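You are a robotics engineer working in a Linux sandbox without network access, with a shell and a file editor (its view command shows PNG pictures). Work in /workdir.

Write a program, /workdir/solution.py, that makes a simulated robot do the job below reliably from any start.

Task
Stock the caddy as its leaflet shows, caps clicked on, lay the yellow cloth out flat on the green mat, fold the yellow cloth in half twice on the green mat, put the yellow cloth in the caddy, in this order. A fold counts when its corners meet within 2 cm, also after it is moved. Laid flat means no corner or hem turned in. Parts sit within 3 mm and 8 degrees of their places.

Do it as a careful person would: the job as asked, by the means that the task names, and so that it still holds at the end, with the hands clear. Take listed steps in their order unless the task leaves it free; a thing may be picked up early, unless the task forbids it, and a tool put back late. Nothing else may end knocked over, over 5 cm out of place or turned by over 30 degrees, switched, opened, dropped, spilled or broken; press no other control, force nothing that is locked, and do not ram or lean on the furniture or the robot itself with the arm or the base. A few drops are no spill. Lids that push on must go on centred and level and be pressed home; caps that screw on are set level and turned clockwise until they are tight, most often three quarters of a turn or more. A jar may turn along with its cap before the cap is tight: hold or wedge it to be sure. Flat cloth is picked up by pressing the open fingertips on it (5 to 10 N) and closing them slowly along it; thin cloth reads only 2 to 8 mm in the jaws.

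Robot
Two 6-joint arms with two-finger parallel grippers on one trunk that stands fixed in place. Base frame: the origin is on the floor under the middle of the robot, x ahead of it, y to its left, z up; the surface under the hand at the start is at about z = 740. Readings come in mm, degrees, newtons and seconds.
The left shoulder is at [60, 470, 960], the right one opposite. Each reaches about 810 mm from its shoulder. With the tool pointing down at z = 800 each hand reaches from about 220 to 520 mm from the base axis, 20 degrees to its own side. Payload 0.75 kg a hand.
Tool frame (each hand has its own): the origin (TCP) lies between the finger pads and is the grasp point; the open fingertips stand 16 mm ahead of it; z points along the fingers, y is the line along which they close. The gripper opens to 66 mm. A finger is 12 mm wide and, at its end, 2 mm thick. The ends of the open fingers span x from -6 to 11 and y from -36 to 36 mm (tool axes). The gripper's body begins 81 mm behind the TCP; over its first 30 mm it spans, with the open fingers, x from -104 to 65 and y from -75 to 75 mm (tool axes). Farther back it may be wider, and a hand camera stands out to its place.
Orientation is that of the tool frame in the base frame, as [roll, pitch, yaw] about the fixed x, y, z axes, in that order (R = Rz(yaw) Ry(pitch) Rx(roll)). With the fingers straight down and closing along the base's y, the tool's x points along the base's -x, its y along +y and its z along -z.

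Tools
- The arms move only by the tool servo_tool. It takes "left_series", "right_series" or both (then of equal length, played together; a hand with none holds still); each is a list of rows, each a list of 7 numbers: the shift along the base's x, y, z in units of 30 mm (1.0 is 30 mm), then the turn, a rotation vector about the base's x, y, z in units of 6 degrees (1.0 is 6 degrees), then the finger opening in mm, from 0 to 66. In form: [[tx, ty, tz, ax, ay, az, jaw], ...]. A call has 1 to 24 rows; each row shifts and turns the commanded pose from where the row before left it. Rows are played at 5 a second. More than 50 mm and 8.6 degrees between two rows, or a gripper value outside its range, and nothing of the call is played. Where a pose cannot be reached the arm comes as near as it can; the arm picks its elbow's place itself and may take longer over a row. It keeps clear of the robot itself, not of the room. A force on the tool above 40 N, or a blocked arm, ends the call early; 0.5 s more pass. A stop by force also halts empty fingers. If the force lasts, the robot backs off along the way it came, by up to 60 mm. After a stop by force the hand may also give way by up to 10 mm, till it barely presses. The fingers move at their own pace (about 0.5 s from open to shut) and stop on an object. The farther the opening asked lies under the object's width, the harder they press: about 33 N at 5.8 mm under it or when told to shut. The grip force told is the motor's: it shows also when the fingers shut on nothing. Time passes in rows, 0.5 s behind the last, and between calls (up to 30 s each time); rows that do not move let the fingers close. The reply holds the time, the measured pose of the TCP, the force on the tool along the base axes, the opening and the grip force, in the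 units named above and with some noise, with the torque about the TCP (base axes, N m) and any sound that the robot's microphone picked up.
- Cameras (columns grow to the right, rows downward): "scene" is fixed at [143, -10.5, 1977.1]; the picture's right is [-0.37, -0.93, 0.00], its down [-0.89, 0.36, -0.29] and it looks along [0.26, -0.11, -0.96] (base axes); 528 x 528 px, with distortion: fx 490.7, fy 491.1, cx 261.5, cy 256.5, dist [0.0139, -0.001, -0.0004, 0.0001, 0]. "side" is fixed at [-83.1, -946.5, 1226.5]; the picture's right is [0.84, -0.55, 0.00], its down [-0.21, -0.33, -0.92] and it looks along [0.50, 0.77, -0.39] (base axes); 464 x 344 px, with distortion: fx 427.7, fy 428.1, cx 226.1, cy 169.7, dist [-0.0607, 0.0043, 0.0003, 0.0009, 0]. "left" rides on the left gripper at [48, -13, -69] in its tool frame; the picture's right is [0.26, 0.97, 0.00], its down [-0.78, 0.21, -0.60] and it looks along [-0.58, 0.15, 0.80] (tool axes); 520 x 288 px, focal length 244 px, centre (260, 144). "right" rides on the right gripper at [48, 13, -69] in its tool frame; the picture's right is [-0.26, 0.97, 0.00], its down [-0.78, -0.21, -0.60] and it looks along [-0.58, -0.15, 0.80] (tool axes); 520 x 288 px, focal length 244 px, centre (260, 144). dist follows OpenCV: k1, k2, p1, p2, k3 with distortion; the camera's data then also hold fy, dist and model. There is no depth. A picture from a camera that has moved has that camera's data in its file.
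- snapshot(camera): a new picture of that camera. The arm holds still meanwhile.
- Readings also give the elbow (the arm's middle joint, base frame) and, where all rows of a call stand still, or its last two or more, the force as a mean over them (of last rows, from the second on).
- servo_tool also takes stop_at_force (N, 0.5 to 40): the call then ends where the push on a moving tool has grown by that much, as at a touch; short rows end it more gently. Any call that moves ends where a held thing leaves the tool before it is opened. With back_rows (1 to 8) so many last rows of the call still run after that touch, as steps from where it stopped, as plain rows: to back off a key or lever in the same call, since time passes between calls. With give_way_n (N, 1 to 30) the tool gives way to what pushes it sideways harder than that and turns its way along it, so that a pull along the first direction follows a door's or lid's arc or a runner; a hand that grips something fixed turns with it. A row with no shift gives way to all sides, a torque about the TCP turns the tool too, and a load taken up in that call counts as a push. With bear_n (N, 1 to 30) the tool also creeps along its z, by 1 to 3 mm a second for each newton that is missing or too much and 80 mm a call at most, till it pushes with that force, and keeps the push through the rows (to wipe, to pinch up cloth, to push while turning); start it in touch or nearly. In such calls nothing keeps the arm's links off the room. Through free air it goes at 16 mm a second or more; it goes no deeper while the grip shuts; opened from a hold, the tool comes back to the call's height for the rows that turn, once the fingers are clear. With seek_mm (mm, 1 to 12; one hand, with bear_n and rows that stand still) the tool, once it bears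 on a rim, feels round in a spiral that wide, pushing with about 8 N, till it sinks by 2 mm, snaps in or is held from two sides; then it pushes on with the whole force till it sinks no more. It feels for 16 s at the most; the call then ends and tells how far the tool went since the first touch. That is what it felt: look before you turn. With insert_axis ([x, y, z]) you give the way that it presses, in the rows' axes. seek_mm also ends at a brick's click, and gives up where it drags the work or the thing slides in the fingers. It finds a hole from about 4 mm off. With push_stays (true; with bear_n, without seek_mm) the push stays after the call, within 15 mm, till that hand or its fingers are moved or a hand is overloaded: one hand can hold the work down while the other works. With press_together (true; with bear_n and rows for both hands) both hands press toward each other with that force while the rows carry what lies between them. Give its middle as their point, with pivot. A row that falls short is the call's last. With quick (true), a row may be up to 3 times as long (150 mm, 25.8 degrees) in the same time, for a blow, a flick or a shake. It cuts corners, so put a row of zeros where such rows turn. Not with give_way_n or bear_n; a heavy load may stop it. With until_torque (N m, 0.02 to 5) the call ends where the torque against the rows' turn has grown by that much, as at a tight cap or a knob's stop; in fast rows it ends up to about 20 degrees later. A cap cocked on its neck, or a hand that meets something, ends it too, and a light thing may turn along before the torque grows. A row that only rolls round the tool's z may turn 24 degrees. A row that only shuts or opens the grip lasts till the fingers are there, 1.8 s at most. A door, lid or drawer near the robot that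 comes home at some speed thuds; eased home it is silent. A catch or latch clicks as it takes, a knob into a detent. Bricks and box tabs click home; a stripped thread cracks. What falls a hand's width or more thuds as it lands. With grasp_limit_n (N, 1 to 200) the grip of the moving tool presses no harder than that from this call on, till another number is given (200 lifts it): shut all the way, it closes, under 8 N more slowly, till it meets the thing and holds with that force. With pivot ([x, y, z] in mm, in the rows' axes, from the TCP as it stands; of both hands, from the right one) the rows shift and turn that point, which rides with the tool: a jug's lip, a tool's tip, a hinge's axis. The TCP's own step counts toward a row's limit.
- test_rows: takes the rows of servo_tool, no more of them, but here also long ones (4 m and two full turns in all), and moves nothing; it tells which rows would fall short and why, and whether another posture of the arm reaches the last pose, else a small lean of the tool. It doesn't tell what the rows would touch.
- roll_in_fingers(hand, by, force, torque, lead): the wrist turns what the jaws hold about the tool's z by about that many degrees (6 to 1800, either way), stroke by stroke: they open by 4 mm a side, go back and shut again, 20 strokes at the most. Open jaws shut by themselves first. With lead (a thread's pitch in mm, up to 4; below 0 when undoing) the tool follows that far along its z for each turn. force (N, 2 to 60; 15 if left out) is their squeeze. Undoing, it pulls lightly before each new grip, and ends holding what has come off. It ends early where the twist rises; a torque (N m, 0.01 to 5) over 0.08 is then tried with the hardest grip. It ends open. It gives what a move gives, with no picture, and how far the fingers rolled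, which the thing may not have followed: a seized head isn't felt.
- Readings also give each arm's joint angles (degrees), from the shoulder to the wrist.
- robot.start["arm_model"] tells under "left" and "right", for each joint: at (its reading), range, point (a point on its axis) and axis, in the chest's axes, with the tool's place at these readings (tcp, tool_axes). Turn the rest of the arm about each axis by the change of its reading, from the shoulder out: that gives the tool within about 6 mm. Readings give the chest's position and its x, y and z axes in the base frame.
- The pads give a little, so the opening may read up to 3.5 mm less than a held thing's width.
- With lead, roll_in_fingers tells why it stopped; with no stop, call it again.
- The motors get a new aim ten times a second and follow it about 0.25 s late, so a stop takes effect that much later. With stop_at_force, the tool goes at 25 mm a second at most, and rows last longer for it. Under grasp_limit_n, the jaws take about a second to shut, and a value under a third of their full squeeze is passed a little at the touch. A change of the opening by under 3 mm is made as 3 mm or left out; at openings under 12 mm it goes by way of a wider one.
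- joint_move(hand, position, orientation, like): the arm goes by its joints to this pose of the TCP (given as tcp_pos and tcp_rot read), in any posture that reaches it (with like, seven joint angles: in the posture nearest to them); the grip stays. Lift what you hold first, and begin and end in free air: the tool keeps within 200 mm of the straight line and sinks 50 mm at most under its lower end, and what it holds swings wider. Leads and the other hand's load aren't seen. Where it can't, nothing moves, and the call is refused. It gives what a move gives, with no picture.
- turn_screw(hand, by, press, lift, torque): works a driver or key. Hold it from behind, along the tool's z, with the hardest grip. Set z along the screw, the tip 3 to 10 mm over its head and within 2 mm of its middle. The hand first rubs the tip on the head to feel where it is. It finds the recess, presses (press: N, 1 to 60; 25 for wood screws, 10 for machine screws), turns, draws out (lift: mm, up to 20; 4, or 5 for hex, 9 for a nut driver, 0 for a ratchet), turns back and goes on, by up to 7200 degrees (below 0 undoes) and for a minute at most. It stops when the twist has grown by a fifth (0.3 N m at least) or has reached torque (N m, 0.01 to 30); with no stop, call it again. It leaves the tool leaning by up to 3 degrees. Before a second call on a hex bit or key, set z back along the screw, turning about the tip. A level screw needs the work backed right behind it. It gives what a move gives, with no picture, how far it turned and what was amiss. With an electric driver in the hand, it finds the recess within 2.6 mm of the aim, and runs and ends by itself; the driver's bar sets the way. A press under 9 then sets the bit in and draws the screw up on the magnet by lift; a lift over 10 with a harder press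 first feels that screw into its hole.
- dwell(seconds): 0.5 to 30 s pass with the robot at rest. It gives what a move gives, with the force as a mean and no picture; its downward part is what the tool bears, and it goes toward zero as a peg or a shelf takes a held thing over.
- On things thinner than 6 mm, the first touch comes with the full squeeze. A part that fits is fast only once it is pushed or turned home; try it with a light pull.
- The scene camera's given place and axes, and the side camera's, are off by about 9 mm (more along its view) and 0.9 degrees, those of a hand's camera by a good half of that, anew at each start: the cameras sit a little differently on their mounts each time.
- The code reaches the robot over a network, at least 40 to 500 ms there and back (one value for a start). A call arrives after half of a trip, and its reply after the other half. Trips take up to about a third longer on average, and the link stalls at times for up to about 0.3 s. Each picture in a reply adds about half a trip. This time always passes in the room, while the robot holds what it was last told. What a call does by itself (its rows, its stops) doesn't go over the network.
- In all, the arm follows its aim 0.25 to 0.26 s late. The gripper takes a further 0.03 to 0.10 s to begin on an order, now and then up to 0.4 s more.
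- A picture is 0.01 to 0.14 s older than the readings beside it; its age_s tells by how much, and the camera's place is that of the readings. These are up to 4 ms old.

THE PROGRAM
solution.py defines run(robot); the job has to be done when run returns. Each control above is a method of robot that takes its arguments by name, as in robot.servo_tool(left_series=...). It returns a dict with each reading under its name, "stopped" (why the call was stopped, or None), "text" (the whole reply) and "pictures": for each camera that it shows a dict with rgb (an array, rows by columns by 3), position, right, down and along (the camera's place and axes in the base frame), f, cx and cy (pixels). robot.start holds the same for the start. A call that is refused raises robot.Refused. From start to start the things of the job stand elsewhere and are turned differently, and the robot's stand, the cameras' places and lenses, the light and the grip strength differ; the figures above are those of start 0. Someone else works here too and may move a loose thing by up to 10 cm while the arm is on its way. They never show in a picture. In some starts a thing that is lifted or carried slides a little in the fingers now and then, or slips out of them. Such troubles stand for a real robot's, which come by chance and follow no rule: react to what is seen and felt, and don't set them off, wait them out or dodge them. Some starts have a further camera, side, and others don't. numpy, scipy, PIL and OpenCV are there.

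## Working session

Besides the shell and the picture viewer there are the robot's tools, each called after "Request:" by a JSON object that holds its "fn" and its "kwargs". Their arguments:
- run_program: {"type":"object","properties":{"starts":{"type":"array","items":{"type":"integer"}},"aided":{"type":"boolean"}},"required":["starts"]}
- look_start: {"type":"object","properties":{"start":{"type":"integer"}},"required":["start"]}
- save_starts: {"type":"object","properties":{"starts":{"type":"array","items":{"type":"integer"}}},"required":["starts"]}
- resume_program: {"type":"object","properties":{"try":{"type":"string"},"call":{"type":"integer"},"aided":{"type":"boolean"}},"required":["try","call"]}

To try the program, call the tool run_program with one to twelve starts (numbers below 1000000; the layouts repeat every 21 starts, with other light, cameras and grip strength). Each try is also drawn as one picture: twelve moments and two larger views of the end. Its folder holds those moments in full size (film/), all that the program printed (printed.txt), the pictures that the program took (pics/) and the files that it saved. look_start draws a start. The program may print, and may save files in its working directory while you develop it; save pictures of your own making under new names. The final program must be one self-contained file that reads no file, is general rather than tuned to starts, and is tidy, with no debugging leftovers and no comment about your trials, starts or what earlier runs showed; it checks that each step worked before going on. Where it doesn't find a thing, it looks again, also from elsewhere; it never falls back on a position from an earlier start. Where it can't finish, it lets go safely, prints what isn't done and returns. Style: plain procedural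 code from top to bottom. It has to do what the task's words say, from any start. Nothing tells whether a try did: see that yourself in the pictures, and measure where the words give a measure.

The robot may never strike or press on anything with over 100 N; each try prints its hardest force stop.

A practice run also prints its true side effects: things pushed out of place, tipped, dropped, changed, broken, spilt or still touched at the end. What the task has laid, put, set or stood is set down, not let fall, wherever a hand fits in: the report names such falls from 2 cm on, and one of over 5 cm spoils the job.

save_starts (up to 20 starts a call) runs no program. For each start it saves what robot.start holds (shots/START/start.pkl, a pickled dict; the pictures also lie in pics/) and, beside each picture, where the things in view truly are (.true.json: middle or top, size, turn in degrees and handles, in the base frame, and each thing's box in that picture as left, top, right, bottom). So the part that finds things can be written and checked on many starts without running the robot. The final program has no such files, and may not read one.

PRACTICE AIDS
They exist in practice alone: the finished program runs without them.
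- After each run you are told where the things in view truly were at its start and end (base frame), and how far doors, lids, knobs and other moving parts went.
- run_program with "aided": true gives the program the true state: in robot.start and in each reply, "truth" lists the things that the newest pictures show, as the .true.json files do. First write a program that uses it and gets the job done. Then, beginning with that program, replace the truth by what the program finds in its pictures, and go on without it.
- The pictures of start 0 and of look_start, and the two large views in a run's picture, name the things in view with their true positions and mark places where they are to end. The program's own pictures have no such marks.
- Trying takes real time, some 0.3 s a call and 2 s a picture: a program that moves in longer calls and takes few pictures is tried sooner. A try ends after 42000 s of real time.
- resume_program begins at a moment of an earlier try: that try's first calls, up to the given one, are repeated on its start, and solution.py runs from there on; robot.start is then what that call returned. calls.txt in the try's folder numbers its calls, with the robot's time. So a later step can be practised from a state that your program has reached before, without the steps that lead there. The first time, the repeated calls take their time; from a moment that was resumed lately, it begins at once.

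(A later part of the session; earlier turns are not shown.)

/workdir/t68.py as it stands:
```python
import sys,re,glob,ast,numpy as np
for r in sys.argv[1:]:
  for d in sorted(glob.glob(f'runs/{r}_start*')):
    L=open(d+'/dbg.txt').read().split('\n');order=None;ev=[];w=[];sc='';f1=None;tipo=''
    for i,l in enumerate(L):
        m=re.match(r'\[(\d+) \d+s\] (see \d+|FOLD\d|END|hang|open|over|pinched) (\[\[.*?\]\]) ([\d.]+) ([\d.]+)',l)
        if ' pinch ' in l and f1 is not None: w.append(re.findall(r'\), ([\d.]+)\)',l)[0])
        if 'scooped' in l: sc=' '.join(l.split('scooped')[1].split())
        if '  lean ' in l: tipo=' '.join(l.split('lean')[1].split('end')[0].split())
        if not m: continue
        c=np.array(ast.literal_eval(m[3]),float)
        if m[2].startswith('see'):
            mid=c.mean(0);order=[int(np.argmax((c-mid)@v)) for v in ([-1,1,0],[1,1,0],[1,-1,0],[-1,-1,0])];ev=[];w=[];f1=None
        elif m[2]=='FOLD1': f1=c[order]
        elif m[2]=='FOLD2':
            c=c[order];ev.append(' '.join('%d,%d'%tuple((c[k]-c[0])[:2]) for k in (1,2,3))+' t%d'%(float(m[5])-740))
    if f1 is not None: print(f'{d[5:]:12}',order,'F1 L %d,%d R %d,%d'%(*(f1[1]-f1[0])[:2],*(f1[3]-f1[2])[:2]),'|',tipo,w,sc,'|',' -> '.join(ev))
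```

Request:
{"fn": "run_program", "kwargs": {"starts": [42,64,65,66,68,69,75,78,79,80,81,83], "aided": true}}

```text
start 42: the program ran to its end; ended at 412 s after 244 calls; force stops 0; side effects: none; picture: runs/054_start42/film.png
truly, at the start (base frame, mm): blue spray bottle middle [393.0, -454.0, 793.0], turned -93.0 degrees; swab tube middle [340.0, -459.0, 781.0], turned 42.0 degrees; yellow dusting brush middle [289.0, -250.0, 785.0], turned -97.0 degrees; red air puffer middle [359.0, -151.0, 796.0], turned -36.0 degrees; orange spray cap middle [302.0, -512.0, 752.0], turned -149.0 degrees; green swab lid middle [290.0, -336.0, 748.0], turned -67.0 degrees; yellow cloth middle [494.0, -137.0, 763.0], its own corners [[464.0, -95.0, 741.0], [408.0, -142.0, 764.0], [572.0, -219.0, 768.0], [532.0, -92.0, 741.0]], 22% lying open; green mat top [575.0, -34.0, 740.0], turned -90.0 degrees; caddy top [471.0, -310.0, 744.0], turned -90.0 degrees; white cleaning caddy middle [500.0, -310.0, 754.0], turned -90.0 degrees
truly, at the end (base frame, mm): blue spray bottle middle [393.0, -454.0, 793.0], turned -93.0 degrees; swab tube middle [340.0, -459.0, 781.0], turned 42.0 degrees; yellow dusting brush middle [289.0, -250.0, 785.0], turned -97.0 degrees; red air puffer middle [515.0, -598.0, 763.0], turned -169.0 degrees; orange spray cap middle [302.0, -512.0, 752.0], turned -149.0 degrees; green swab lid middle [290.0, -336.0, 748.0], turned -67.0 degrees; yellow cloth middle [489.0, -314.0, 748.0], its own corners [[552.0, -237.0, 754.0], [551.0, -241.0, 745.0], [542.0, -235.0, 751.0], [551.0, -233.0, 753.0]], 26% lying open; green mat top [575.0, -34.0, 740.0], turned -90.0 degrees; caddy top [471.0, -310.0, 744.0], turned -90.0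 degrees; brass thumb nut middle [357.0, -620.0, 750.0], turned -90.0 degrees; finned aluminium block middle [447.0, -648.0, 757.0], turned -86.0 degrees; burnt processor middle [262.0, -633.0, 755.0], turned -90.0 degrees; brass thumb nut middle [357.0, -676.0, 750.0], turned -90.0 degrees; pink chip rest middle [262.0, -633.0, 746.0], turned -90.0 degrees; white data lead middle [392.0, 672.0, 743.0]; white cleaning caddy middle [500.0, -310.0, 754.0], turned -90.0 degrees

start 64: the program ran to its end; ended at 637 s after 366 calls; force stops 1, the hardest at 40 N; side effects: none; picture: runs/054_start64/film.png
truly, at the start (base frame, mm): blue spray bottle middle [412.0, -445.0, 793.0], turned 9.0 degrees; swab tube middle [510.0, -413.0, 781.0], turned 136.0 degrees; yellow dusting brush middle [323.0, -206.0, 785.0], turned -73.0 degrees; red air puffer middle [404.0, 41.0, 796.0], turned -85.0 degrees; orange spray cap middle [329.0, -28.0, 752.0], turned -75.0 degrees; green swab lid middle [328.0, -149.0, 748.0], turned 165.0 degrees; yellow cloth middle [509.0, -32.0, 756.0], its own corners [[458.0, 3.0, 741.0], [438.0, -77.0, 749.0], [621.0, -75.0, 741.0], [522.0, 33.0, 741.0]], 27% lying open; green mat top [574.0, 15.0, 740.0], turned -90.0 degrees; caddy top [471.0, -260.0, 744.0], turned -90.0 degrees; white cleaning caddy middle [500.0, -260.0, 754.0], turned -90.0 degrees
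truly, at the end (base frame, mm): blue spray bottle middle [412.0, -445.0, 793.0], turned 9.0 degrees; swab tube middle [510.0, -413.0, 781.0], turned 136.0 degrees; yellow dusting brush middle [323.0, -206.0, 785.0], turned -73.0 degrees; red air puffer middle [509.0, -540.0, 763.0], turned -146.0 degrees; orange spray cap middle [375.0, -386.0, 751.0], turned 54.0 degrees; green swab lid middle [459.0, -415.0, 748.0], turned 9.0 degrees; yellow cloth middle [449.0, 19.0, 742.0], its own corners [[336.0, 192.0, 746.0], [609.0, 119.0, 741.0], [564.0, -156.0, 741.0], [280.0, -85.0, 751.0]], 99% lying open; green mat top [574.0, 15.0, 740.0], turned -90.0 degrees; caddy top [471.0, -262.0, 744.0], turned -90.0 degrees; brass thumb nut middle [357.0, -570.0, 750.0], turned -90.0 degrees; finned aluminium block middle [447.0, -598.0, 757.0], turned -86.0 degrees; brass thumb nut middle [357.0, -626.0, 750.0], turned -90.0 degrees; burnt processor middle [262.0, -583.0, 755.0], turned -90.0 degrees; pink chip rest middle [262.0, -583.0, 746.0], turned -90.0 degrees; white cleaning caddy middle [500.0, -262.0, 754.0], turned -90.0 degrees; white data lead middle [392.0, 722.0, 743.0]
[363 633s] the cloth could not be laid out flat

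start 65: the program ran to its end; ended at 597 s after 371 calls; force stops 0; side effects: none; picture: runs/054_start65/film.png
truly, at the start (base frame, mm): blue spray bottle middle [427.0, 68.0, 793.0], turned 163.0 degrees; swab tube middle [472.0, -370.0, 781.0], turned -32.0 degrees; yellow dusting brush middle [280.0, -174.0, 785.0], turned -78.0 degrees; red air puffer middle [368.0, -4.0, 796.0], turned 71.0 degrees; orange spray cap middle [292.0, -382.0, 752.0], turned -180.0 degrees; green swab lid middle [316.0, -304.0, 748.0], turned 39.0 degrees; yellow cloth middle [538.0, 10.0, 758.0], its own corners [[502.0, 43.0, 741.0], [480.0, -34.0, 747.0], [645.0, -58.0, 741.0], [556.0, 65.0, 741.0]], 24% lying open; green mat top [574.0, 65.0, 740.0], turned -90.0 degrees; caddy top [471.0, -210.0, 744.0], turned -90.0 degrees; white cleaning caddy middle [500.0, -210.0, 754.0], turned -90.0 degrees
truly, at the end (base frame, mm): blue spray bottle middle [517.0, -502.0, 757.0], turned -92.0 degrees; swab tube middle [472.0, -370.0, 781.0], turned -32.0 degrees; yellow dusting brush middle [280.0, -174.0, 785.0], turned -78.0 degrees; red air puffer middle [409.0, -487.0, 762.0], turned -71.0 degrees; orange spray cap middle [292.0, -382.0, 752.0], turned -180.0 degrees; green swab lid middle [316.0, -304.0, 748.0], turned 39.0 degrees; yellow cloth middle [482.0, -209.0, 749.0], its own corners [[545.0, -132.0, 749.0], [544.0, -137.0, 745.0], [543.0, -137.0, 761.0], [537.0, -141.0, 749.0]], 26% lying open; green mat top [574.0, 65.0, 740.0], turned -90.0 degrees; caddy top [471.0, -210.0, 744.0], turned -90.0 degrees; brass thumb nut middle [357.0, -520.0, 750.0], turned -90.0 degrees; finned aluminium block middle [447.0, -548.0, 757.0],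 turned -86.0 degrees; brass thumb nut middle [357.0, -576.0, 750.0], turned -90.0 degrees; burnt processor middle [262.0, -533.0, 755.0], turned -90.0 degrees; pink chip rest middle [262.0, -533.0, 746.0], turned -90.0 degrees; black clamp bar middle [257.0, -718.0, 744.0], turned -88.0 degrees; white cleaning caddy middle [500.0, -210.0, 754.0], turned -90.0 degrees

start 66: the program ran to its end; ended at 636 s after 332 calls; force stops 0; side effects: rig nut a tipped; rig nut a was pushed out of place; picture: runs/054_start66/film.png
truly, at the start (base frame, mm): blue spray bottle middle [374.0, -201.0, 793.0], turned 73.0 degrees; swab tube middle [353.0, -400.0, 781.0], turned -75.0 degrees; yellow dusting brush middle [367.0, -288.0, 785.0], turned -96.0 degrees; red air puffer middle [504.0, -71.0, 796.0], turned 70.0 degrees; orange spray cap middle [372.0, 80.0, 752.0], turned 139.0 degrees; green swab lid middle [482.0, -410.0, 748.0], turned -130.0 degrees; yellow cloth middle [565.0, 8.0, 758.0], its own corners [[520.0, 42.0, 741.0], [475.0, -22.0, 754.0], [668.0, -53.0, 741.0], [560.0, 66.0, 755.0]], 27% lying open; green mat top [624.0, 15.0, 740.0], turned -90.0 degrees; caddy top [521.0, -260.0, 744.0], turned -90.0 degrees
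truly, at the end (base frame, mm): blue spray bottle middle [374.0, -201.0, 793.0], turned 73.0 degrees; swab tube middle [353.0, -400.0, 781.0], turned -75.0 degrees; yellow dusting brush middle [367.0, -288.0, 785.0], turned -96.0 degrees; red air puffer middle [410.0, -552.0, 763.0], turned -6.0 degrees; orange spray cap middle [462.0, -495.0, 749.0], turned -141.0 degrees; green swab lid middle [482.0, -410.0, 748.0], turned -130.0 degrees; yellow cloth middle [534.0, 24.0, 743.0], its own corners [[646.0, 153.0, 741.0], [392.0, 170.0, 741.0], [386.0, -124.0, 741.0], [669.0, -113.0, 741.0]], 93% lying open; green mat top [624.0, 15.0, 740.0], turned -90.0 degrees; caddy top [521.0, -260.0, 744.0], turned -90.0 degrees; burnt processor middle [312.0, -583.0, 755.0], turned -90.0 degrees; brass thumb nut middle [399.0, -590.0, 751.0], turned -19.0 degrees; pink chip rest middle [312.0, -583.0, 746.0], turned -90.0 degrees; brass thumb nut middle [407.0, -626.0, 750.0], turned -90.0 degrees; finned aluminium block middle [497.0, -598.0, 757.0], turned -86.0 degrees; black clamp bar middle [307.0, -768.0, 744.0], turned -88.0 degrees; white data lead middle [442.0, 722.0, 743.0]
[329 630s] the cloth could not be laid out flat

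start 68: the program ran to its end; ended at 631 s after 298 calls; force stops 0; side effects: none; picture: runs/054_start68/film.png
truly, at the start (base frame, mm): blue spray bottle middle [294.0, 38.0, 793.0], turned -24.0 degrees; swab tube middle [456.0, -414.0, 781.0], turned 94.0 degrees; yellow dusting brush middle [314.0, -206.0, 785.0], turned -88.0 degrees; red air puffer middle [491.0, -79.0, 796.0], turned 46.0 degrees; orange spray cap middle [314.0, -79.0, 752.0], turned -86.0 degrees; green swab lid middle [362.0, -398.0, 748.0], turned -97.0 degrees; yellow cloth middle [481.0, 24.0, 758.0], its own corners [[432.0, 59.0, 741.0], [399.0, -10.0, 747.0], [594.0, -38.0, 741.0], [481.0, 83.0, 748.0]], 28% lying open; green mat top [574.0, 15.0, 740.0], turned -90.0 degrees; caddy top [471.0, -260.0, 744.0], turned -90.0 degrees; white cleaning caddy middle [500.0, -260.0, 754.0], turned -90.0 degrees
truly, at the end (base frame, mm): blue spray bottle middle [458.0, -542.0, 777.0], turned -60.0 degrees; swab tube middle [413.0, -381.0, 752.0], turned -106.0 degrees; yellow dusting brush middle [314.0, -206.0, 785.0], turned -88.0 degrees; red air puffer middle [482.0, -424.0, 762.0], turned -16.0 degrees; orange spray cap middle [418.0, -471.0, 752.0], turned 69.0 degrees; green swab lid middle [359.0, -401.0, 748.0], turned -95.0 degrees; yellow cloth middle [438.0, 17.0, 742.0], its own corners [[283.0, 152.0, 741.0], [309.0, -136.0, 755.0], [593.0, -118.0, 741.0], [567.0, 161.0, 741.0]], 99% lying open; green mat top [574.0, 15.0, 740.0], turned -90.0 degrees; caddy top [471.0, -260.0, 744.0], turned -90.0 degrees; brass thumb nut middle [357.0, -570.0, 750.0], turned -90.0 degrees; finned aluminium block middle [447.0, -600.0, 757.0], turned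 -87.0 degrees; burnt processor middle [262.0, -583.0, 755.0], turned -90.0 degrees; brass thumb nut middle [357.0, -626.0, 750.0], turned -90.0 degrees; pink chip rest middle [262.0, -583.0, 746.0], turned -90.0 degrees; white cleaning caddy middle [500.0, -260.0, 754.0], turned -90.0 degrees; white data lead middle [392.0, 722.0, 743.0]
[295 624s] the cloth could not be laid out flat

start 69: the program ran to its end; ended at 744 s after 404 calls; force stops 1, the hardest at 40 N; side effects: none; picture: runs/054_start69/film.png
truly, at the start (base frame, mm): blue spray bottle middle [288.0, -202.0, 793.0], turned -95.0 degrees; swab tube middle [374.0, -412.0, 781.0], turned -82.0 degrees; yellow dusting brush middle [292.0, -328.0, 785.0], turned -67.0 degrees; red air puffer middle [394.0, -41.0, 796.0], turned -152.0 degrees; orange spray cap middle [329.0, -424.0, 752.0], turned -143.0 degrees; green swab lid middle [361.0, -104.0, 748.0], turned 57.0 degrees; yellow cloth middle [506.0, 65.0, 756.0], its own corners [[463.0, 108.0, 741.0], [424.0, 38.0, 754.0], [586.0, -8.0, 741.0], [534.0, 128.0, 742.0]], 29% lying open; green mat top [574.0, 15.0, 740.0], turned -90.0 degrees; caddy top [471.0, -260.0, 744.0], turned -90.0 degrees; white cleaning caddy middle [500.0, -260.0, 754.0], turned -90.0 degrees; caddy leaflet middle [764.0, -210.0, 873.0], turned -95.0 degrees; brass thumb nut middle [357.0, -570.0, 750.0], turned -90.0 degrees; finned aluminium block middle [447.0, -598.0, 757.0], turned -86.0 degrees; burnt processor middle [262.0, -583.0, 755.0], turned -90.0 degrees; pink chip rest middle [262.0, -583.0, 746.0], turned -90.0 degrees; brass thumb nut middle [357.0, -626.0, 750.0], turned -90.0 degrees
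truly, at the end (base frame, mm): blue spray bottle middle [288.0, -202.0, 793.0], turned -95.0 degrees; swab tube middle [374.0, -412.0, 781.0], turned -82.0 degrees; yellow dusting brush middle [292.0, -328.0, 785.0], turned -67.0 degrees; red air puffer middle [426.0, -426.0, 762.0], turned -158.0 degrees; orange spray cap middle [329.0, -424.0, 752.0], turned -143.0 degrees; yellow cloth middle [477.0, -243.0, 749.0], its own corners [[546.0, -175.0, 747.0], [550.0, -184.0, 750.0], [537.0, -164.0, 753.0], [549.0, -179.0, 751.0]], 27% lying open; green mat top [574.0, 15.0, 740.0], turned -90.0 degrees; caddy top [471.0, -260.0, 744.0], turned -90.0 degrees; brass thumb nut middle [357.0, -570.0, 750.0], turned -90.0 degrees; finned aluminium block middle [447.0, -598.0, 757.0], turned -86.0 degrees; brass thumb nut middle [357.0, -626.0, 750.0], turned -90.0 degrees; burnt processor middle [262.0, -583.0, 755.0], turned -90.0 degrees; pink chip rest middle [262.0, -583.0, 746.0], turned -90.0 degrees; white cleaning caddy middle [500.0, -260.0, 754.0], turned -90.0 degrees; white data lead middle [392.0, 722.0, 743.0]; blue network lead middle [467.0, 723.0, 743.0]

start 75: the program ran to its end; ended at 495 s after 279 calls; force stops 0; side effects: none; picture: runs/054_start75/film.png
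truly, at the start (base frame, mm): blue spray bottle middle [410.0, -90.0, 793.0], turned 69.0 degrees; swab tube middle [346.0, -409.0, 781.0], turned -90.0 degrees; yellow dusting brush middle [307.0, -273.0, 785.0], turned -76.0 degrees; red air puffer middle [365.0, -24.0, 796.0], turned -150.0 degrees; orange spray cap middle [503.0, -436.0, 752.0], turned 130.0 degrees; green swab lid middle [315.0, -329.0, 748.0], turned 45.0 degrees; yellow cloth middle [445.0, 11.0, 755.0], its own corners [[409.0, 76.0, 741.0], [324.0, 26.0, 748.0], [550.0, -56.0, 741.0], [471.0, 78.0, 741.0]], 32% lying open; green mat top [574.0, 15.0, 740.0], turned -90.0 degrees; caddy top [471.0, -260.0, 744.0], turned -90.0 degrees; white cleaning caddy middle [500.0, -260.0, 754.0], turned -90.0 degrees
truly, at the end (base frame, mm): blue spray bottle middle [491.0, -548.0, 757.0], turned 4.0 degrees; swab tube middle [346.0, -409.0, 781.0], turned -90.0 degrees; yellow dusting brush middle [307.0, -273.0, 785.0], turned -76.0 degrees; red air puffer middle [405.0, -438.0, 763.0], turned -109.0 degrees; orange spray cap middle [503.0, -436.0, 752.0], turned 130.0 degrees; green swab lid middle [315.0, -329.0, 748.0], turned 45.0 degrees; yellow cloth middle [478.0, -248.0, 751.0], its own corners [[547.0, -170.0, 745.0], [536.0, -164.0, 749.0], [534.0, -164.0, 758.0], [564.0, -309.0, 745.0]], 29% lying open; green mat top [574.0, 15.0, 740.0], turned -90.0 degrees; caddy top [471.0, -260.0, 744.0], turned -90.0 degrees; brass thumb nut middle [357.0, -570.0, 750.0], turned -90.0 degrees; finned aluminium block middle [447.0, -598.0, 757.0], turned -86.0 degrees; brass thumb nut middle [357.0, -626.0, 750.0], turned -90.0 degrees; burnt processor middle [262.0, -583.0, 755.0], turned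 -90.0 degrees; pink chip rest middle [262.0, -583.0, 746.0], turned -90.0 degrees; white cleaning caddy middle [500.0, -260.0, 754.0], turned -90.0 degrees; white data lead middle [392.0, 722.0, 743.0]

start 78: the program ran to its end; ended at 727 s after 420 calls; force stops 0; side effects: none; picture: runs/054_start78/film.png
truly, at the start (base frame, mm): blue spray bottle middle [283.0, -411.0, 793.0], turned 3.0 degrees; swab tube middle [311.0, -313.0, 781.0], turned 9.0 degrees; yellow dusting brush middle [306.0, -249.0, 785.0], turned -104.0 degrees; red air puffer middle [370.0, 14.0, 796.0], turned -150.0 degrees; orange spray cap middle [453.0, -416.0, 752.0], turned -160.0 degrees; green swab lid middle [318.0, -465.0, 748.0], turned 35.0 degrees; yellow cloth middle [495.0, -28.0, 756.0], its own corners [[451.0, 11.0, 741.0], [421.0, -64.0, 752.0], [611.0, -95.0, 741.0], [497.0, 40.0, 741.0]], 27% lying open; green mat top [574.0, 15.0, 740.0], turned -90.0 degrees; caddy top [471.0, -260.0, 744.0], turned -90.0 degrees; white cleaning caddy middle [500.0, -260.0, 754.0], turned -90.0 degrees; brass thumb nut middle [357.0, -570.0, 750.0], turned -90.0 degrees; burnt processor middle [262.0, -583.0, 755.0], turned -90.0 degrees; finned aluminium block middle [447.0, -598.0, 757.0], turned -86.0 degrees; pink chip rest middle [262.0, -583.0, 746.0], turned -90.0 degrees; brass thumb nut middle [357.0, -626.0, 750.0], turned -90.0 degrees; caddy leaflet middle [767.0, -177.0, 873.0], turned -90.0 degrees
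truly, at the end (base frame, mm): blue spray bottle middle [283.0, -411.0, 793.0], turned 3.0 degrees; swab tube middle [311.0, -313.0, 781.0], turned 9.0 degrees; yellow dusting brush middle [306.0, -249.0, 785.0], turned -104.0 degrees; red air puffer middle [405.0, -516.0, 763.0], turned 134.0 degrees; orange spray cap middle [453.0, -416.0, 752.0], turned -160.0 degrees; green swab lid middle [318.0, -465.0, 748.0], turned 35.0 degrees; yellow cloth middle [487.0, -245.0, 752.0], its own corners [[554.0, -164.0, 745.0], [571.0, -274.0, 745.0], [545.0, -164.0, 752.0], [527.0, -164.0, 746.0]], 30% lying open; green mat top [574.0, 15.0, 740.0], turned -90.0 degrees; caddy top [471.0, -260.0, 744.0], turned -90.0 degrees; brass thumb nut middle [357.0, -570.0, 750.0], turned -90.0 degrees; finned aluminium block middle [447.0, -598.0, 757.0], turned -86.0 degrees; brass thumb nut middle [357.0, -626.0, 750.0], turned -90.0 degrees; burnt processor middle [262.0, -583.0, 755.0], turned -90.0 degrees; pink chip rest middle [262.0, -583.0, 746.0], turned -90.0 degrees; white cleaning caddy middle [500.0, -260.0, 754.0], turned -90.0 degrees; white data lead middle [392.0, 722.0, 743.0]

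start 79: the program ran to its end; ended at 524 s after 333 calls; force stops 0; side effects: none; picture: runs/054_start79/film.png
truly, at the start (base frame, mm): blue spray bottle middle [402.0, 65.0, 793.0], turned -27.0 degrees; swab tube middle [342.0, -444.0, 781.0], turned -171.0 degrees; yellow dusting brush middle [293.0, -221.0, 785.0], turned -125.0 degrees; red air puffer middle [281.0, -431.0, 796.0], turned -151.0 degrees; orange spray cap middle [311.0, -95.0, 752.0], turned -60.0 degrees; green swab lid middle [319.0, -293.0, 748.0], turned 33.0 degrees; yellow cloth middle [491.0, -20.0, 756.0], its own corners [[432.0, 7.0, 741.0], [425.0, -73.0, 742.0], [623.0, -31.0, 741.0], [476.0, 47.0, 742.0]], 28% lying open; green mat top [574.0, 16.0, 740.0], turned -90.0 degrees; caddy top [471.0, -260.0, 744.0], turned -90.0 degrees; white cleaning caddy middle [500.0, -260.0, 754.0], turned -90.0 degrees
truly, at the end (base frame, mm): blue spray bottle middle [519.0, -498.0, 756.0], turned -74.0 degrees; swab tube middle [342.0, -444.0, 781.0], turned -171.0 degrees; yellow dusting brush middle [293.0, -221.0, 785.0], turned -125.0 degrees; red air puffer middle [281.0, -431.0, 796.0], turned -151.0 degrees; orange spray cap middle [462.0, -451.0, 752.0], turned -110.0 degrees; green swab lid middle [319.0, -293.0, 748.0], turned 33.0 degrees; yellow cloth middle [482.0, -257.0, 750.0], its own corners [[520.0, -164.0, 752.0], [550.0, -189.0, 753.0], [542.0, -175.0, 745.0], [542.0, -189.0, 758.0]], 26% lying open; green mat top [574.0, 16.0, 740.0], turned -90.0 degrees; caddy top [471.0, -260.0, 744.0], turned -90.0 degrees; brass thumb nut middle [357.0, -570.0, 750.0], turned -90.0 degrees; finned aluminium block middle [447.0, -598.0, 757.0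], turned -86.0 degrees; burnt processor middle [262.0, -583.0, 755.0], turned -90.0 degrees; brass thumb nut middle [357.0, -626.0, 750.0], turned -90.0 degrees; pink chip rest middle [262.0, -583.0, 746.0], turned -90.0 degrees; white cleaning caddy middle [500.0, -260.0, 754.0], turned -90.0 degrees; white data lead middle [392.0, 722.0, 743.0]

start 80: the program crashed; ended at 515 s after 307 calls; force stops 0; side effects: none; picture: runs/054_start80/film.png
truly, at the start (base frame, mm): blue spray bottle middle [445.0, -95.0, 793.0], turned 15.0 degrees; swab tube middle [306.0, -374.0, 781.0], turned 36.0 degrees; yellow dusting brush middle [429.0, -389.0, 785.0], turned -95.0 degrees; red air puffer middle [408.0, 40.0, 796.0], turned 34.0 degrees; orange spray cap middle [317.0, -188.0, 752.0], turned 176.0 degrees; green swab lid middle [311.0, -474.0, 748.0], turned 26.0 degrees; yellow cloth middle [541.0, -8.0, 756.0], its own corners [[520.0, 45.0, 741.0], [460.0, -7.0, 749.0], [606.0, -111.0, 741.0], [586.0, 41.0, 741.0]], 27% lying open; caddy top [471.0, -260.0, 744.0], turned -90.0 degrees; white cleaning caddy middle [500.0, -260.0, 754.0], turned -90.0 degrees
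truly, at the end (base frame, mm): blue spray bottle middle [412.0, -517.0, 757.0], turned -59.0 degrees; swab tube middle [306.0, -374.0, 781.0], turned 36.0 degrees; yellow dusting brush middle [429.0, -389.0, 785.0], turned -95.0 degrees; red air puffer middle [525.0, -423.0, 763.0], turned -149.0 degrees; orange spray cap middle [293.0, -248.0, 752.0], turned 175.0 degrees; green swab lid middle [311.0, -474.0, 748.0], turned 26.0 degrees; yellow cloth middle [476.0, -265.0, 750.0], its own corners [[549.0, -200.0, 745.0], [545.0, -211.0, 753.0], [543.0, -191.0, 755.0], [550.0, -199.0, 746.0]], 25% lying open; green mat top [574.0, 15.0, 740.0], turned -90.0 degrees; caddy top [471.0, -260.0, 744.0], turned -90.0 degrees; brass thumb nut middle [357.0, -570.0, 750.0], turned -90.0 degrees; finned aluminium block middle [447.0, -598.0, 757.0], turned -86.0 degrees; brass thumb nut middle [357.0, -626.0, 750.0], turned -90.0 degrees; burnt processor middle [262.0, -583.0, 755.0], turned -90.0 degrees; pink chip rest middle [262.0, -583.0, 746.0], turned -90.0 degrees; white data lead middle [392.0, 722.0, 743.0]; white data plug middle [373.0, 861.0, 745.0], turned 0.0 degrees
Traceback (most recent call last):
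  File "solution.py", line 2317, in run
    _run(lg)
    ~~~~^^^^
  File "solution.py", line 2282, in run
    seen=see_folded(2); closeups(seen,False)
                        ~~~~~~~~^^^^^^^^^^^^
  File "solution.py", line 2266, in closeups
    c=cornerat(seen[0],45)
               ~~~~^^^
TypeError: 'NoneType' object is not subscriptable

start 81: the program ran to its end; ended at 639 s after 374 calls; force stops 0; side effects: none; picture: runs/054_start81/film.png
truly, at the start (base frame, mm): blue spray bottle middle [466.0, -27.0, 793.0], turned 22.0 degrees; swab tube middle [385.0, -477.0, 781.0], turned -22.0 degrees; yellow dusting brush middle [287.0, -259.0, 785.0], turned -76.0 degrees; red air puffer middle [412.0, -110.0, 796.0], turned 126.0 degrees; orange spray cap middle [299.0, -171.0, 752.0], turned -25.0 degrees; green swab lid middle [335.0, -219.0, 748.0], turned 173.0 degrees; yellow cloth middle [546.0, -69.0, 759.0], its own corners [[502.0, -43.0, 741.0], [471.0, -114.0, 748.0], [657.0, -108.0, 741.0], [576.0, 3.0, 759.0]], 24% lying open; green mat top [574.0, -35.0, 740.0], turned -90.0 degrees; caddy top [471.0, -310.0, 744.0], turned -90.0 degrees; white cleaning caddy middle [500.0, -310.0, 754.0], turned -90.0 degrees
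truly, at the end (base frame, mm): blue spray bottle middle [444.0, -539.0, 793.0], turned -24.0 degrees; swab tube middle [385.0, -477.0, 781.0], turned -22.0 degrees; yellow dusting brush middle [287.0, -259.0, 785.0], turned -76.0 degrees; red air puffer middle [444.0, -589.0, 762.0], turned 125.0 degrees; orange spray cap middle [570.0, -591.0, 751.0], turned -125.0 degrees; green swab lid middle [532.0, -434.0, 753.0], turned 86.0 degrees; yellow cloth middle [487.0, -29.0, 744.0], its own corners [[345.0, -175.0, 741.0], [360.0, 97.0, 741.0], [608.0, 117.0, 741.0], [597.0, -158.0, 743.0]], 91% lying open; green mat top [574.0, -35.0, 740.0], turned -90.0 degrees; caddy top [471.0, -310.0, 744.0], turned -90.0 degrees; brass thumb nut middle [357.0, -620.0, 750.0], turned -90.0 degrees; burnt processor middle [262.0, -633.0, 755.0], turned -90.0 degrees; finned aluminium block middle [447.0, -648.0, 757.0], turned -86.0 degrees; pink chip rest middle [262.0, -633.0, 746.0], turned -90.0 degrees; brass thumb nut middle [357.0, -676.0, 750.0], turned -90.0 degrees; white data lead middle [392.0, 672.0, 743.0]; white cleaning caddy middle [500.0, -310.0, 754.0], turned -90.0 degrees
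[371 635s] the cloth could not be laid out flat

start 83: the program ran to its end; ended at 745 s after 433 calls; force stops 0; side effects: none; picture: runs/054_start83/film.png
truly, at the start (base frame, mm): blue spray bottle middle [390.0, -33.0, 794.0], turned -29.0 degrees; swab tube middle [320.0, -260.0, 781.0], turned -40.0 degrees; yellow dusting brush middle [296.0, -188.0, 785.0], turned -80.0 degrees; red air puffer middle [284.0, -47.0, 796.0], turned 34.0 degrees; orange spray cap middle [328.0, -353.0, 752.0], turned 89.0 degrees; green swab lid middle [363.0, -403.0, 748.0], turned 140.0 degrees; yellow cloth middle [463.0, -48.0, 759.0], its own corners [[410.0, 6.0, 741.0], [399.0, -90.0, 784.0], [545.0, -130.0, 741.0], [510.0, 5.0, 744.0]], 26% lying open; green mat top [574.0, 16.0, 740.0], turned -90.0 degrees; caddy top [471.0, -260.0, 744.0], turned -90.0 degrees; white cleaning caddy middle [500.0, -260.0, 754.0], turned -90.0 degrees
truly, at the end (base frame, mm): blue spray bottle middle [537.0, -501.0, 757.0], turned -98.0 degrees; swab tube middle [320.0, -260.0, 781.0], turned -40.0 degrees; yellow dusting brush middle [408.0, -478.0, 747.0], turned -80.0 degrees; red air puffer middle [536.0, -408.0, 762.0], turned -47.0 degrees; orange spray cap middle [328.0, -353.0, 752.0], turned 89.0 degrees; green swab lid middle [363.0, -403.0, 748.0], turned 140.0 degrees; yellow cloth middle [483.0, -249.0, 748.0], its own corners [[549.0, -177.0, 745.0], [551.0, -176.0, 750.0], [551.0, -181.0, 751.0], [536.0, -191.0, 746.0]], 26% lying open; green mat top [574.0, 16.0, 740.0], turned -90.0 degrees; caddy top [471.0, -260.0, 744.0], turned -90.0 degrees; brass thumb nut middle [357.0, -570.0, 750.0], turned -90.0 degrees; finned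 aluminium block middle [447.0, -598.0, 757.0], turned -86.0 degrees; brass thumb nut middle [357.0, -626.0, 750.0], turned -90.0 degrees; burnt processor middle [262.0, -583.0, 755.0], turned -90.0 degrees; pink chip rest middle [262.0, -583.0, 746.0], turned -90.0 degrees; white cleaning caddy middle [500.0, -260.0, 754.0], turned -90.0 degrees; white data lead middle [392.0, 722.0, 743.0]
```

```bash
cd /workdir; python3 t68.py 054 | cut -c1-220; python3 t67.py 054 | cut -c1-220; python3 t69.py 054 2>&1 | cut -c1-200
```

```text
054_start42  [1, 2, 3, 0] F1 L -16,11 R -1,-6 | 0 tip [ 1.6 35.4 0. ] ['6.1', '4.2'] [5.6 7.3 2.8] | -15,11 -7,21 -6,16 t20 -> -7,8 2,8 2,4 t28
054_start65  [1, 0, 3, 2] F1 L 15,11 R -3,-7 | 0 tip [ 1.2 35.2 0. ] ['8.6', '4.7'] [1.5 8.7 1. ] | 16,12 -6,5 9,15 t28 -> 1,4 -7,-3 -1,1 t25
054_start69  [0, 3, 2, 1] F1 L 3,-10 R 13,5 | 0 tip [-0.9 34.6 0. ] ['3.2', '10.8'] [ 0.3 8.8 -0. ] | 4,-7 -8,16 0,4 t26 -> 2,-4 -9,11 3,-10 t30
054_start75  [0, 1, 2, 3] F1 L -10,3 R -1,-7 | 0 tip [ 0.5 35.5 0. ] ['8.5', '2.6'] [1.1 8.4 0.2] | -11,8 -13,10 11,-163 t32 -> -11,11 -15,14 19,-138 t51
054_start78  [0, 3, 2, 1] F1 L -29,15 R -8,-10 | 0 tip [ 0.8 35.9 0. ] ['8.7', '2.3'] [2.1 7.1 1.2] | -28,15 -9,13 7,-110 t44 -> -29,20 -12,15 4,-103 t39
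054_start79  [2, 1, 0, 3] F1 L 4,-10 R 11,12 | 0 tip [ 1.9 31.9 0. ] ['5.1', '3.5'] [4.7 7.1 1.5] | 4,-12 -20,17 -11,-7 t27 -> 5,-15 -21,15 -6,-13 t31
054_start80  [0, 3, 2, 1] F1 L 3,-2 R -3,3 | 0 tip [ 0.7 35.3 0. ] ['3.0', '10.3'] [ 1.8 9.6 -1.1] | 3,-3 -5,11 -13,-2 t22 -> 1,1 -6,9 -4,-11 t31
054_start83  [3, 0, 1, 2] F1 L 15,12 R -5,-7 | 0 tip [ 1.1 35.9 0. ] ['4.5', '4.8'] [-0.4 8.7 0.3] | 15,12 15,25 12,23 t21 -> 16,12 18,13 18,8 t23
054_start42  117 see 4  0.98 z[1, 5, 10, 1] s[291, 295, 293, 297] d418,413 NL,FL,FR,NR=1230 fl4.5 [297. 298. 296. 290.] 289.0 [4. 3. 5. 4.] | F1 03:6 12:21 | 23 | 12
054_start65  244 see 11 0.97 z[10, 7, 9, 1] s[291, 291, 292, 283] d416,403 NL,FL,FR,NR=1032 fl8.3 [294. 291. 286. 299.] 286.0 [4. 7. 6. 3.] | F1 01:22 23:9 | 23 | 16
054_start69  276 see 14 0.99 z[1, 1, 1, 9] s[297, 295, 289, 293] d413,416 NL,FL,FR,NR=0321 fl8.0 [296. 296. 296. 300.] 286.0 [4. 9. 2. 4.] | F1 03:14 12:14 | 25 | 24
054_start75  152 see 5  0.98 z[1, 11, 1, 1] s[287, 283, 295, 292] d406,412 NL,FL,FR,NR=0123 fl5.6 [295. 289. 289. 299.] 287.0 [2. 6. 2. 6.] | F1 01:14 23:7 | 175 | 156
054_start78  293 see 14 1.0  z[5, 1, 1, 4] s[293, 292, 294, 294] d418,411 NL,FL,FR,NR=0321 fl6.6 [299. 296. 295. 297.] 290.0 [7. 3. 3. 3.] | F1 03:33 12:14 | 129 | 127
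054_start79  206 see 9  0.96 z[2, 10, 2, 12] s[293, 287, 281, 291] d409,405 NL,FL,FR,NR=2103 fl6.3 [285. 299. 287. 295.] 283.0 [9. 4. 2. 4.] | F1 03:16 12:16 | 38 | 39
054_start80  214 see 10 0.99 z[1, 1, 1, 1] s[285, 294, 294, 293] d416,408 NL,FL,FR,NR=0321 fl6.5 [294. 300. 295. 294.] 285.0 [8. 7. 5. 2.] | F1 03:4 12:4 | 22 | 20
054_start83  306 see 14 0.98 z[1, 1, 1, 1] s[287, 293, 290, 291] d416,405 NL,FL,FR,NR=3012 fl6.9 [296. 292. 295. 299.] 285.0 [7. 4. 4. 8.] | F1 03:19 12:9 | 29 | 22
054_start64  193 k1 gap 554. -137. 740. | corner inside tip 11 z1 def 28->22 z1 flaw 16.1->15.3 open 0.99->1.0 moved [0, 6, 0, 0] 
054_start64  205 k1 gap 554. -141. 740. | corner inside tip 10 z1 def 22->22 z1 flaw 15.3->15.6 open 1.0->1.0 moved [0, 3, 0, 0] 
054_start64  217 k1 gap 553. -143. 740. | corner inside tip 10 z1 def 22->20 z1 flaw 15.6->15.2 open 1.0->1.0 moved [6, 4, 1, 3] 
054_start64  229 k1 gap 554. -147. 740. | corner inside tip 9 z1 def 20->17 z1 flaw 15.2->11.2 open 1.0->1.0 moved [8, 10, 0, 5] 
054_start64  267 k1 gap 582. -130. 740. | corner inside tip 9 z1 def 22->22 z1 flaw 15.3->15.0 open 1.0->1.0 moved [0, 0, 0, 0] 
054_start64  272 k1 gap 583. -130. 740. | corner inside tip 10 z1 def 22->22 z1 flaw 15.0->15.5 open 1.0->1.0 moved [0, 0, 0, 0] 
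054_start64  277 k1 gap 582. -129. 740. | corner inside tip 8 z1 def 22->22 z1 flaw 15.5->15.1 open 1.0->1.0 moved [0, 0, 0, 0] NOSLIDE
054_start64  282 k1 gap 582. -129. 740. | corner inside tip 9 z1 def 22->22 z1 flaw 15.1->15.0 open 1.0->1.0 moved [0, 0, 0, 0] NOSLIDE
054_start64  351 k1 gap 605. 145. 740. | corner inside tip 9 z1 def 27->24 z1 flaw 14.0->13.2 open 0.98->0.99 moved [1, 5, 0, 1] 
054_start64  363 k1 gap 608. 145. 740. | corner inside tip 8 z1 def 24->25 z1 flaw 13.2->13.9 open 0.99->0.99 moved [6, 6, 0, 1] 
054_start65  244 k3 gap 561. -69. 740. | corner inside tip -0 z1 def 21->12 z1 flaw 10.1->8.3 open 0.97->0.97 moved [0, 0, 0, 12] 
054_start66  143 k0 gap 633. 176. 740. | corner inside tip 9 z1 def 25->27 z1 flaw 9.6->8.1 open 0.97->0.98 moved [1, 4, 2, 0] 
054_start66  155 k0 gap 637. 174. 740. | corner inside tip 12 z1 def 27->28 z1 flaw 8.1->10.9 open 0.98->0.98 moved [1, 2, 1, 0] 
054_start66  167 k0 gap 637. 175. 740. | corner inside tip 10 z1 def 28->28 z1 flaw 10.9->10.0 open 0.98->0.98 moved [1, 0, 0, 0] 
054_start66  179 k0 gap 637. 175. 740. | corner inside tip 10 z1 def 28->32 z1 flaw 10.0->12.9 open 0.98->0.97 moved [4, 0, 0, 0] 
054_start66  248 k0 gap 628. 174. 740. | corner inside tip 11 z1 def 28->28 z1 flaw 8.4->8.5 open 0.99->1.0 moved [4, 0, 1, 0] 
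054_start66  260 k0 gap 629. 172. 740. | corner inside tip 11 z1 def 28->28 z1 flaw 8.5->9.0 open 1.0->1.0 moved [0, 0, 0, 0] 
054_start66  272 k0 gap 630. 172. 740. | corner inside tip 11 z1 def 28->30 z1 flaw 9.0->10.8 open 1.0->0.99 moved [3, 3, 2, 2] 
054_start66  284 k0 gap 631. 175. 740. | corner inside tip 12 z1 def 30->26 z1 flaw 10.8->8.5 open 0.99->0.97 moved [6, 1, 2, 4] 
054_start68  202 k3 gap 601. 156. 740. | corner inside tip 21 z1 def 55->50 z1 flaw 20.3->19.8 open 0.98->0.99 moved [4, 4, 2, 8] 
054_start68  214 k3 gap 608. 160. 740. | corner inside tip 20 z1 def 50->50 z1 flaw 19.8->19.4 open 0.99->0.99 moved [2, 1, 0, 4] 
054_start68  226 k3 gap 609. 158. 740. | corner inside tip 20 z1 def 50->50 z1 flaw 19.4->18.7 open 0.99->0.98 moved [1, 0, 0, 1] 
054_start68  238 k3 gap 611. 155. 740. | corner inside tip 20 z1 def 50->40 z1 flaw 18.7->16.5 open 0.98->0.98 moved [4, 3, 1, 13] 
054_start68  283 k3 gap 598. 147. 740. | corner inside tip 11 z1 def 31->24 z1 flaw 16.3->14.4 open 0.99->1.0 moved [1, 6, 11, 15] 
054_start68  295 k3 gap 598. 158. 740. | corner inside tip 7 z1 def 24->21 z1 flaw 14.4->12.6 open 1.0->0.99 moved [6, 2, 0, 7] 
054_start69  186 k3 gap 542. 203. 740. | corner inside tip 1 z9 def 56->46 z16 flaw 51.7->20.7 open 0.95->0.93 moved [3, 0, 1, 14] 
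054_start78  281 k1 gap 305. -117. 740. | corner inside tip 9 z1 def 27->15 z1 flaw 14.1->11.1 open 0.99->0.99 moved [11, 22, 12, 8] 
054_start78  293 k1 gap 296. -129. 740. | corner inside tip 6 z1 def 15->4 z1 flaw 11.1->6.6 open 0.99->1.0 moved [16, 25, 11, 14] 
054_start80  157 k2 gap 595. -131. 740. | corner inside tip 29 z2 def 58->58 z2 flaw 26.8->26.0 open 0.98->0.98 moved [0, 0, 0, 0] 
054_start80  169 k2 gap 596. -130. 740. | corner inside tip 29 z2 def 58->53 z1 flaw 26.0->16.6 open 0.98->0.96 moved [0, 4, 7, 3] 
054_start81  197 k3 gap 273. -193. 740. | corner inside tip 20 z2 def 47->33 z1 flaw 24.2->15.7 open 0.98->0.97 moved [22, 15, 8, 31] 
054_start81  209 k3 gap 267. -207. 740. | corner inside tip 13 z1 def 33->40 z1 flaw 15.7->12.9 open 0.97->0.96 moved [0, 1, 1, 7] 
054_start81  221 k3 gap 266. -199. 740. | corner inside tip 19 z1 def 40->41 z1 flaw 12.9->15.4 open 0.96->0.96 moved [1, 0, 0, 2] 
054_start81  233 k3 gap 266. -201. 740. | corner inside tip 18 z1 def 41->39 z1 flaw 15.4->14.2 open 0.96->0.96 moved [0, 0, 0, 3] 
054_start81  290 k1 gap 318. 119. 740. | corner inside tip 22 z1 def 64->50 z1 flaw 30.2->21.4 open 0.98->0.98 moved [1, 21, 9, 1] 
054_start81  302 k1 gap 311. 122. 740. | corner inside tip 16 z1 def 50->49 z1 flaw 21.4->23.0 open 0.98->1.0 moved [1, 8, 10, 8] 
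054_start81  314 k1 gap 301. 130. 740. | corner inside tip 18 z1 def 49->49 z1 flaw 23.0->23.2 open 1.0->1.0 moved [11, 11, 11, 11] 
054_start81  326 k1 gap 294. 139. 740. | corner inside tip 18 z1 def 49->37 z1 flaw 23.2->22.2 open 1.0->0.99 moved [18, 31, 18, 19] 
```

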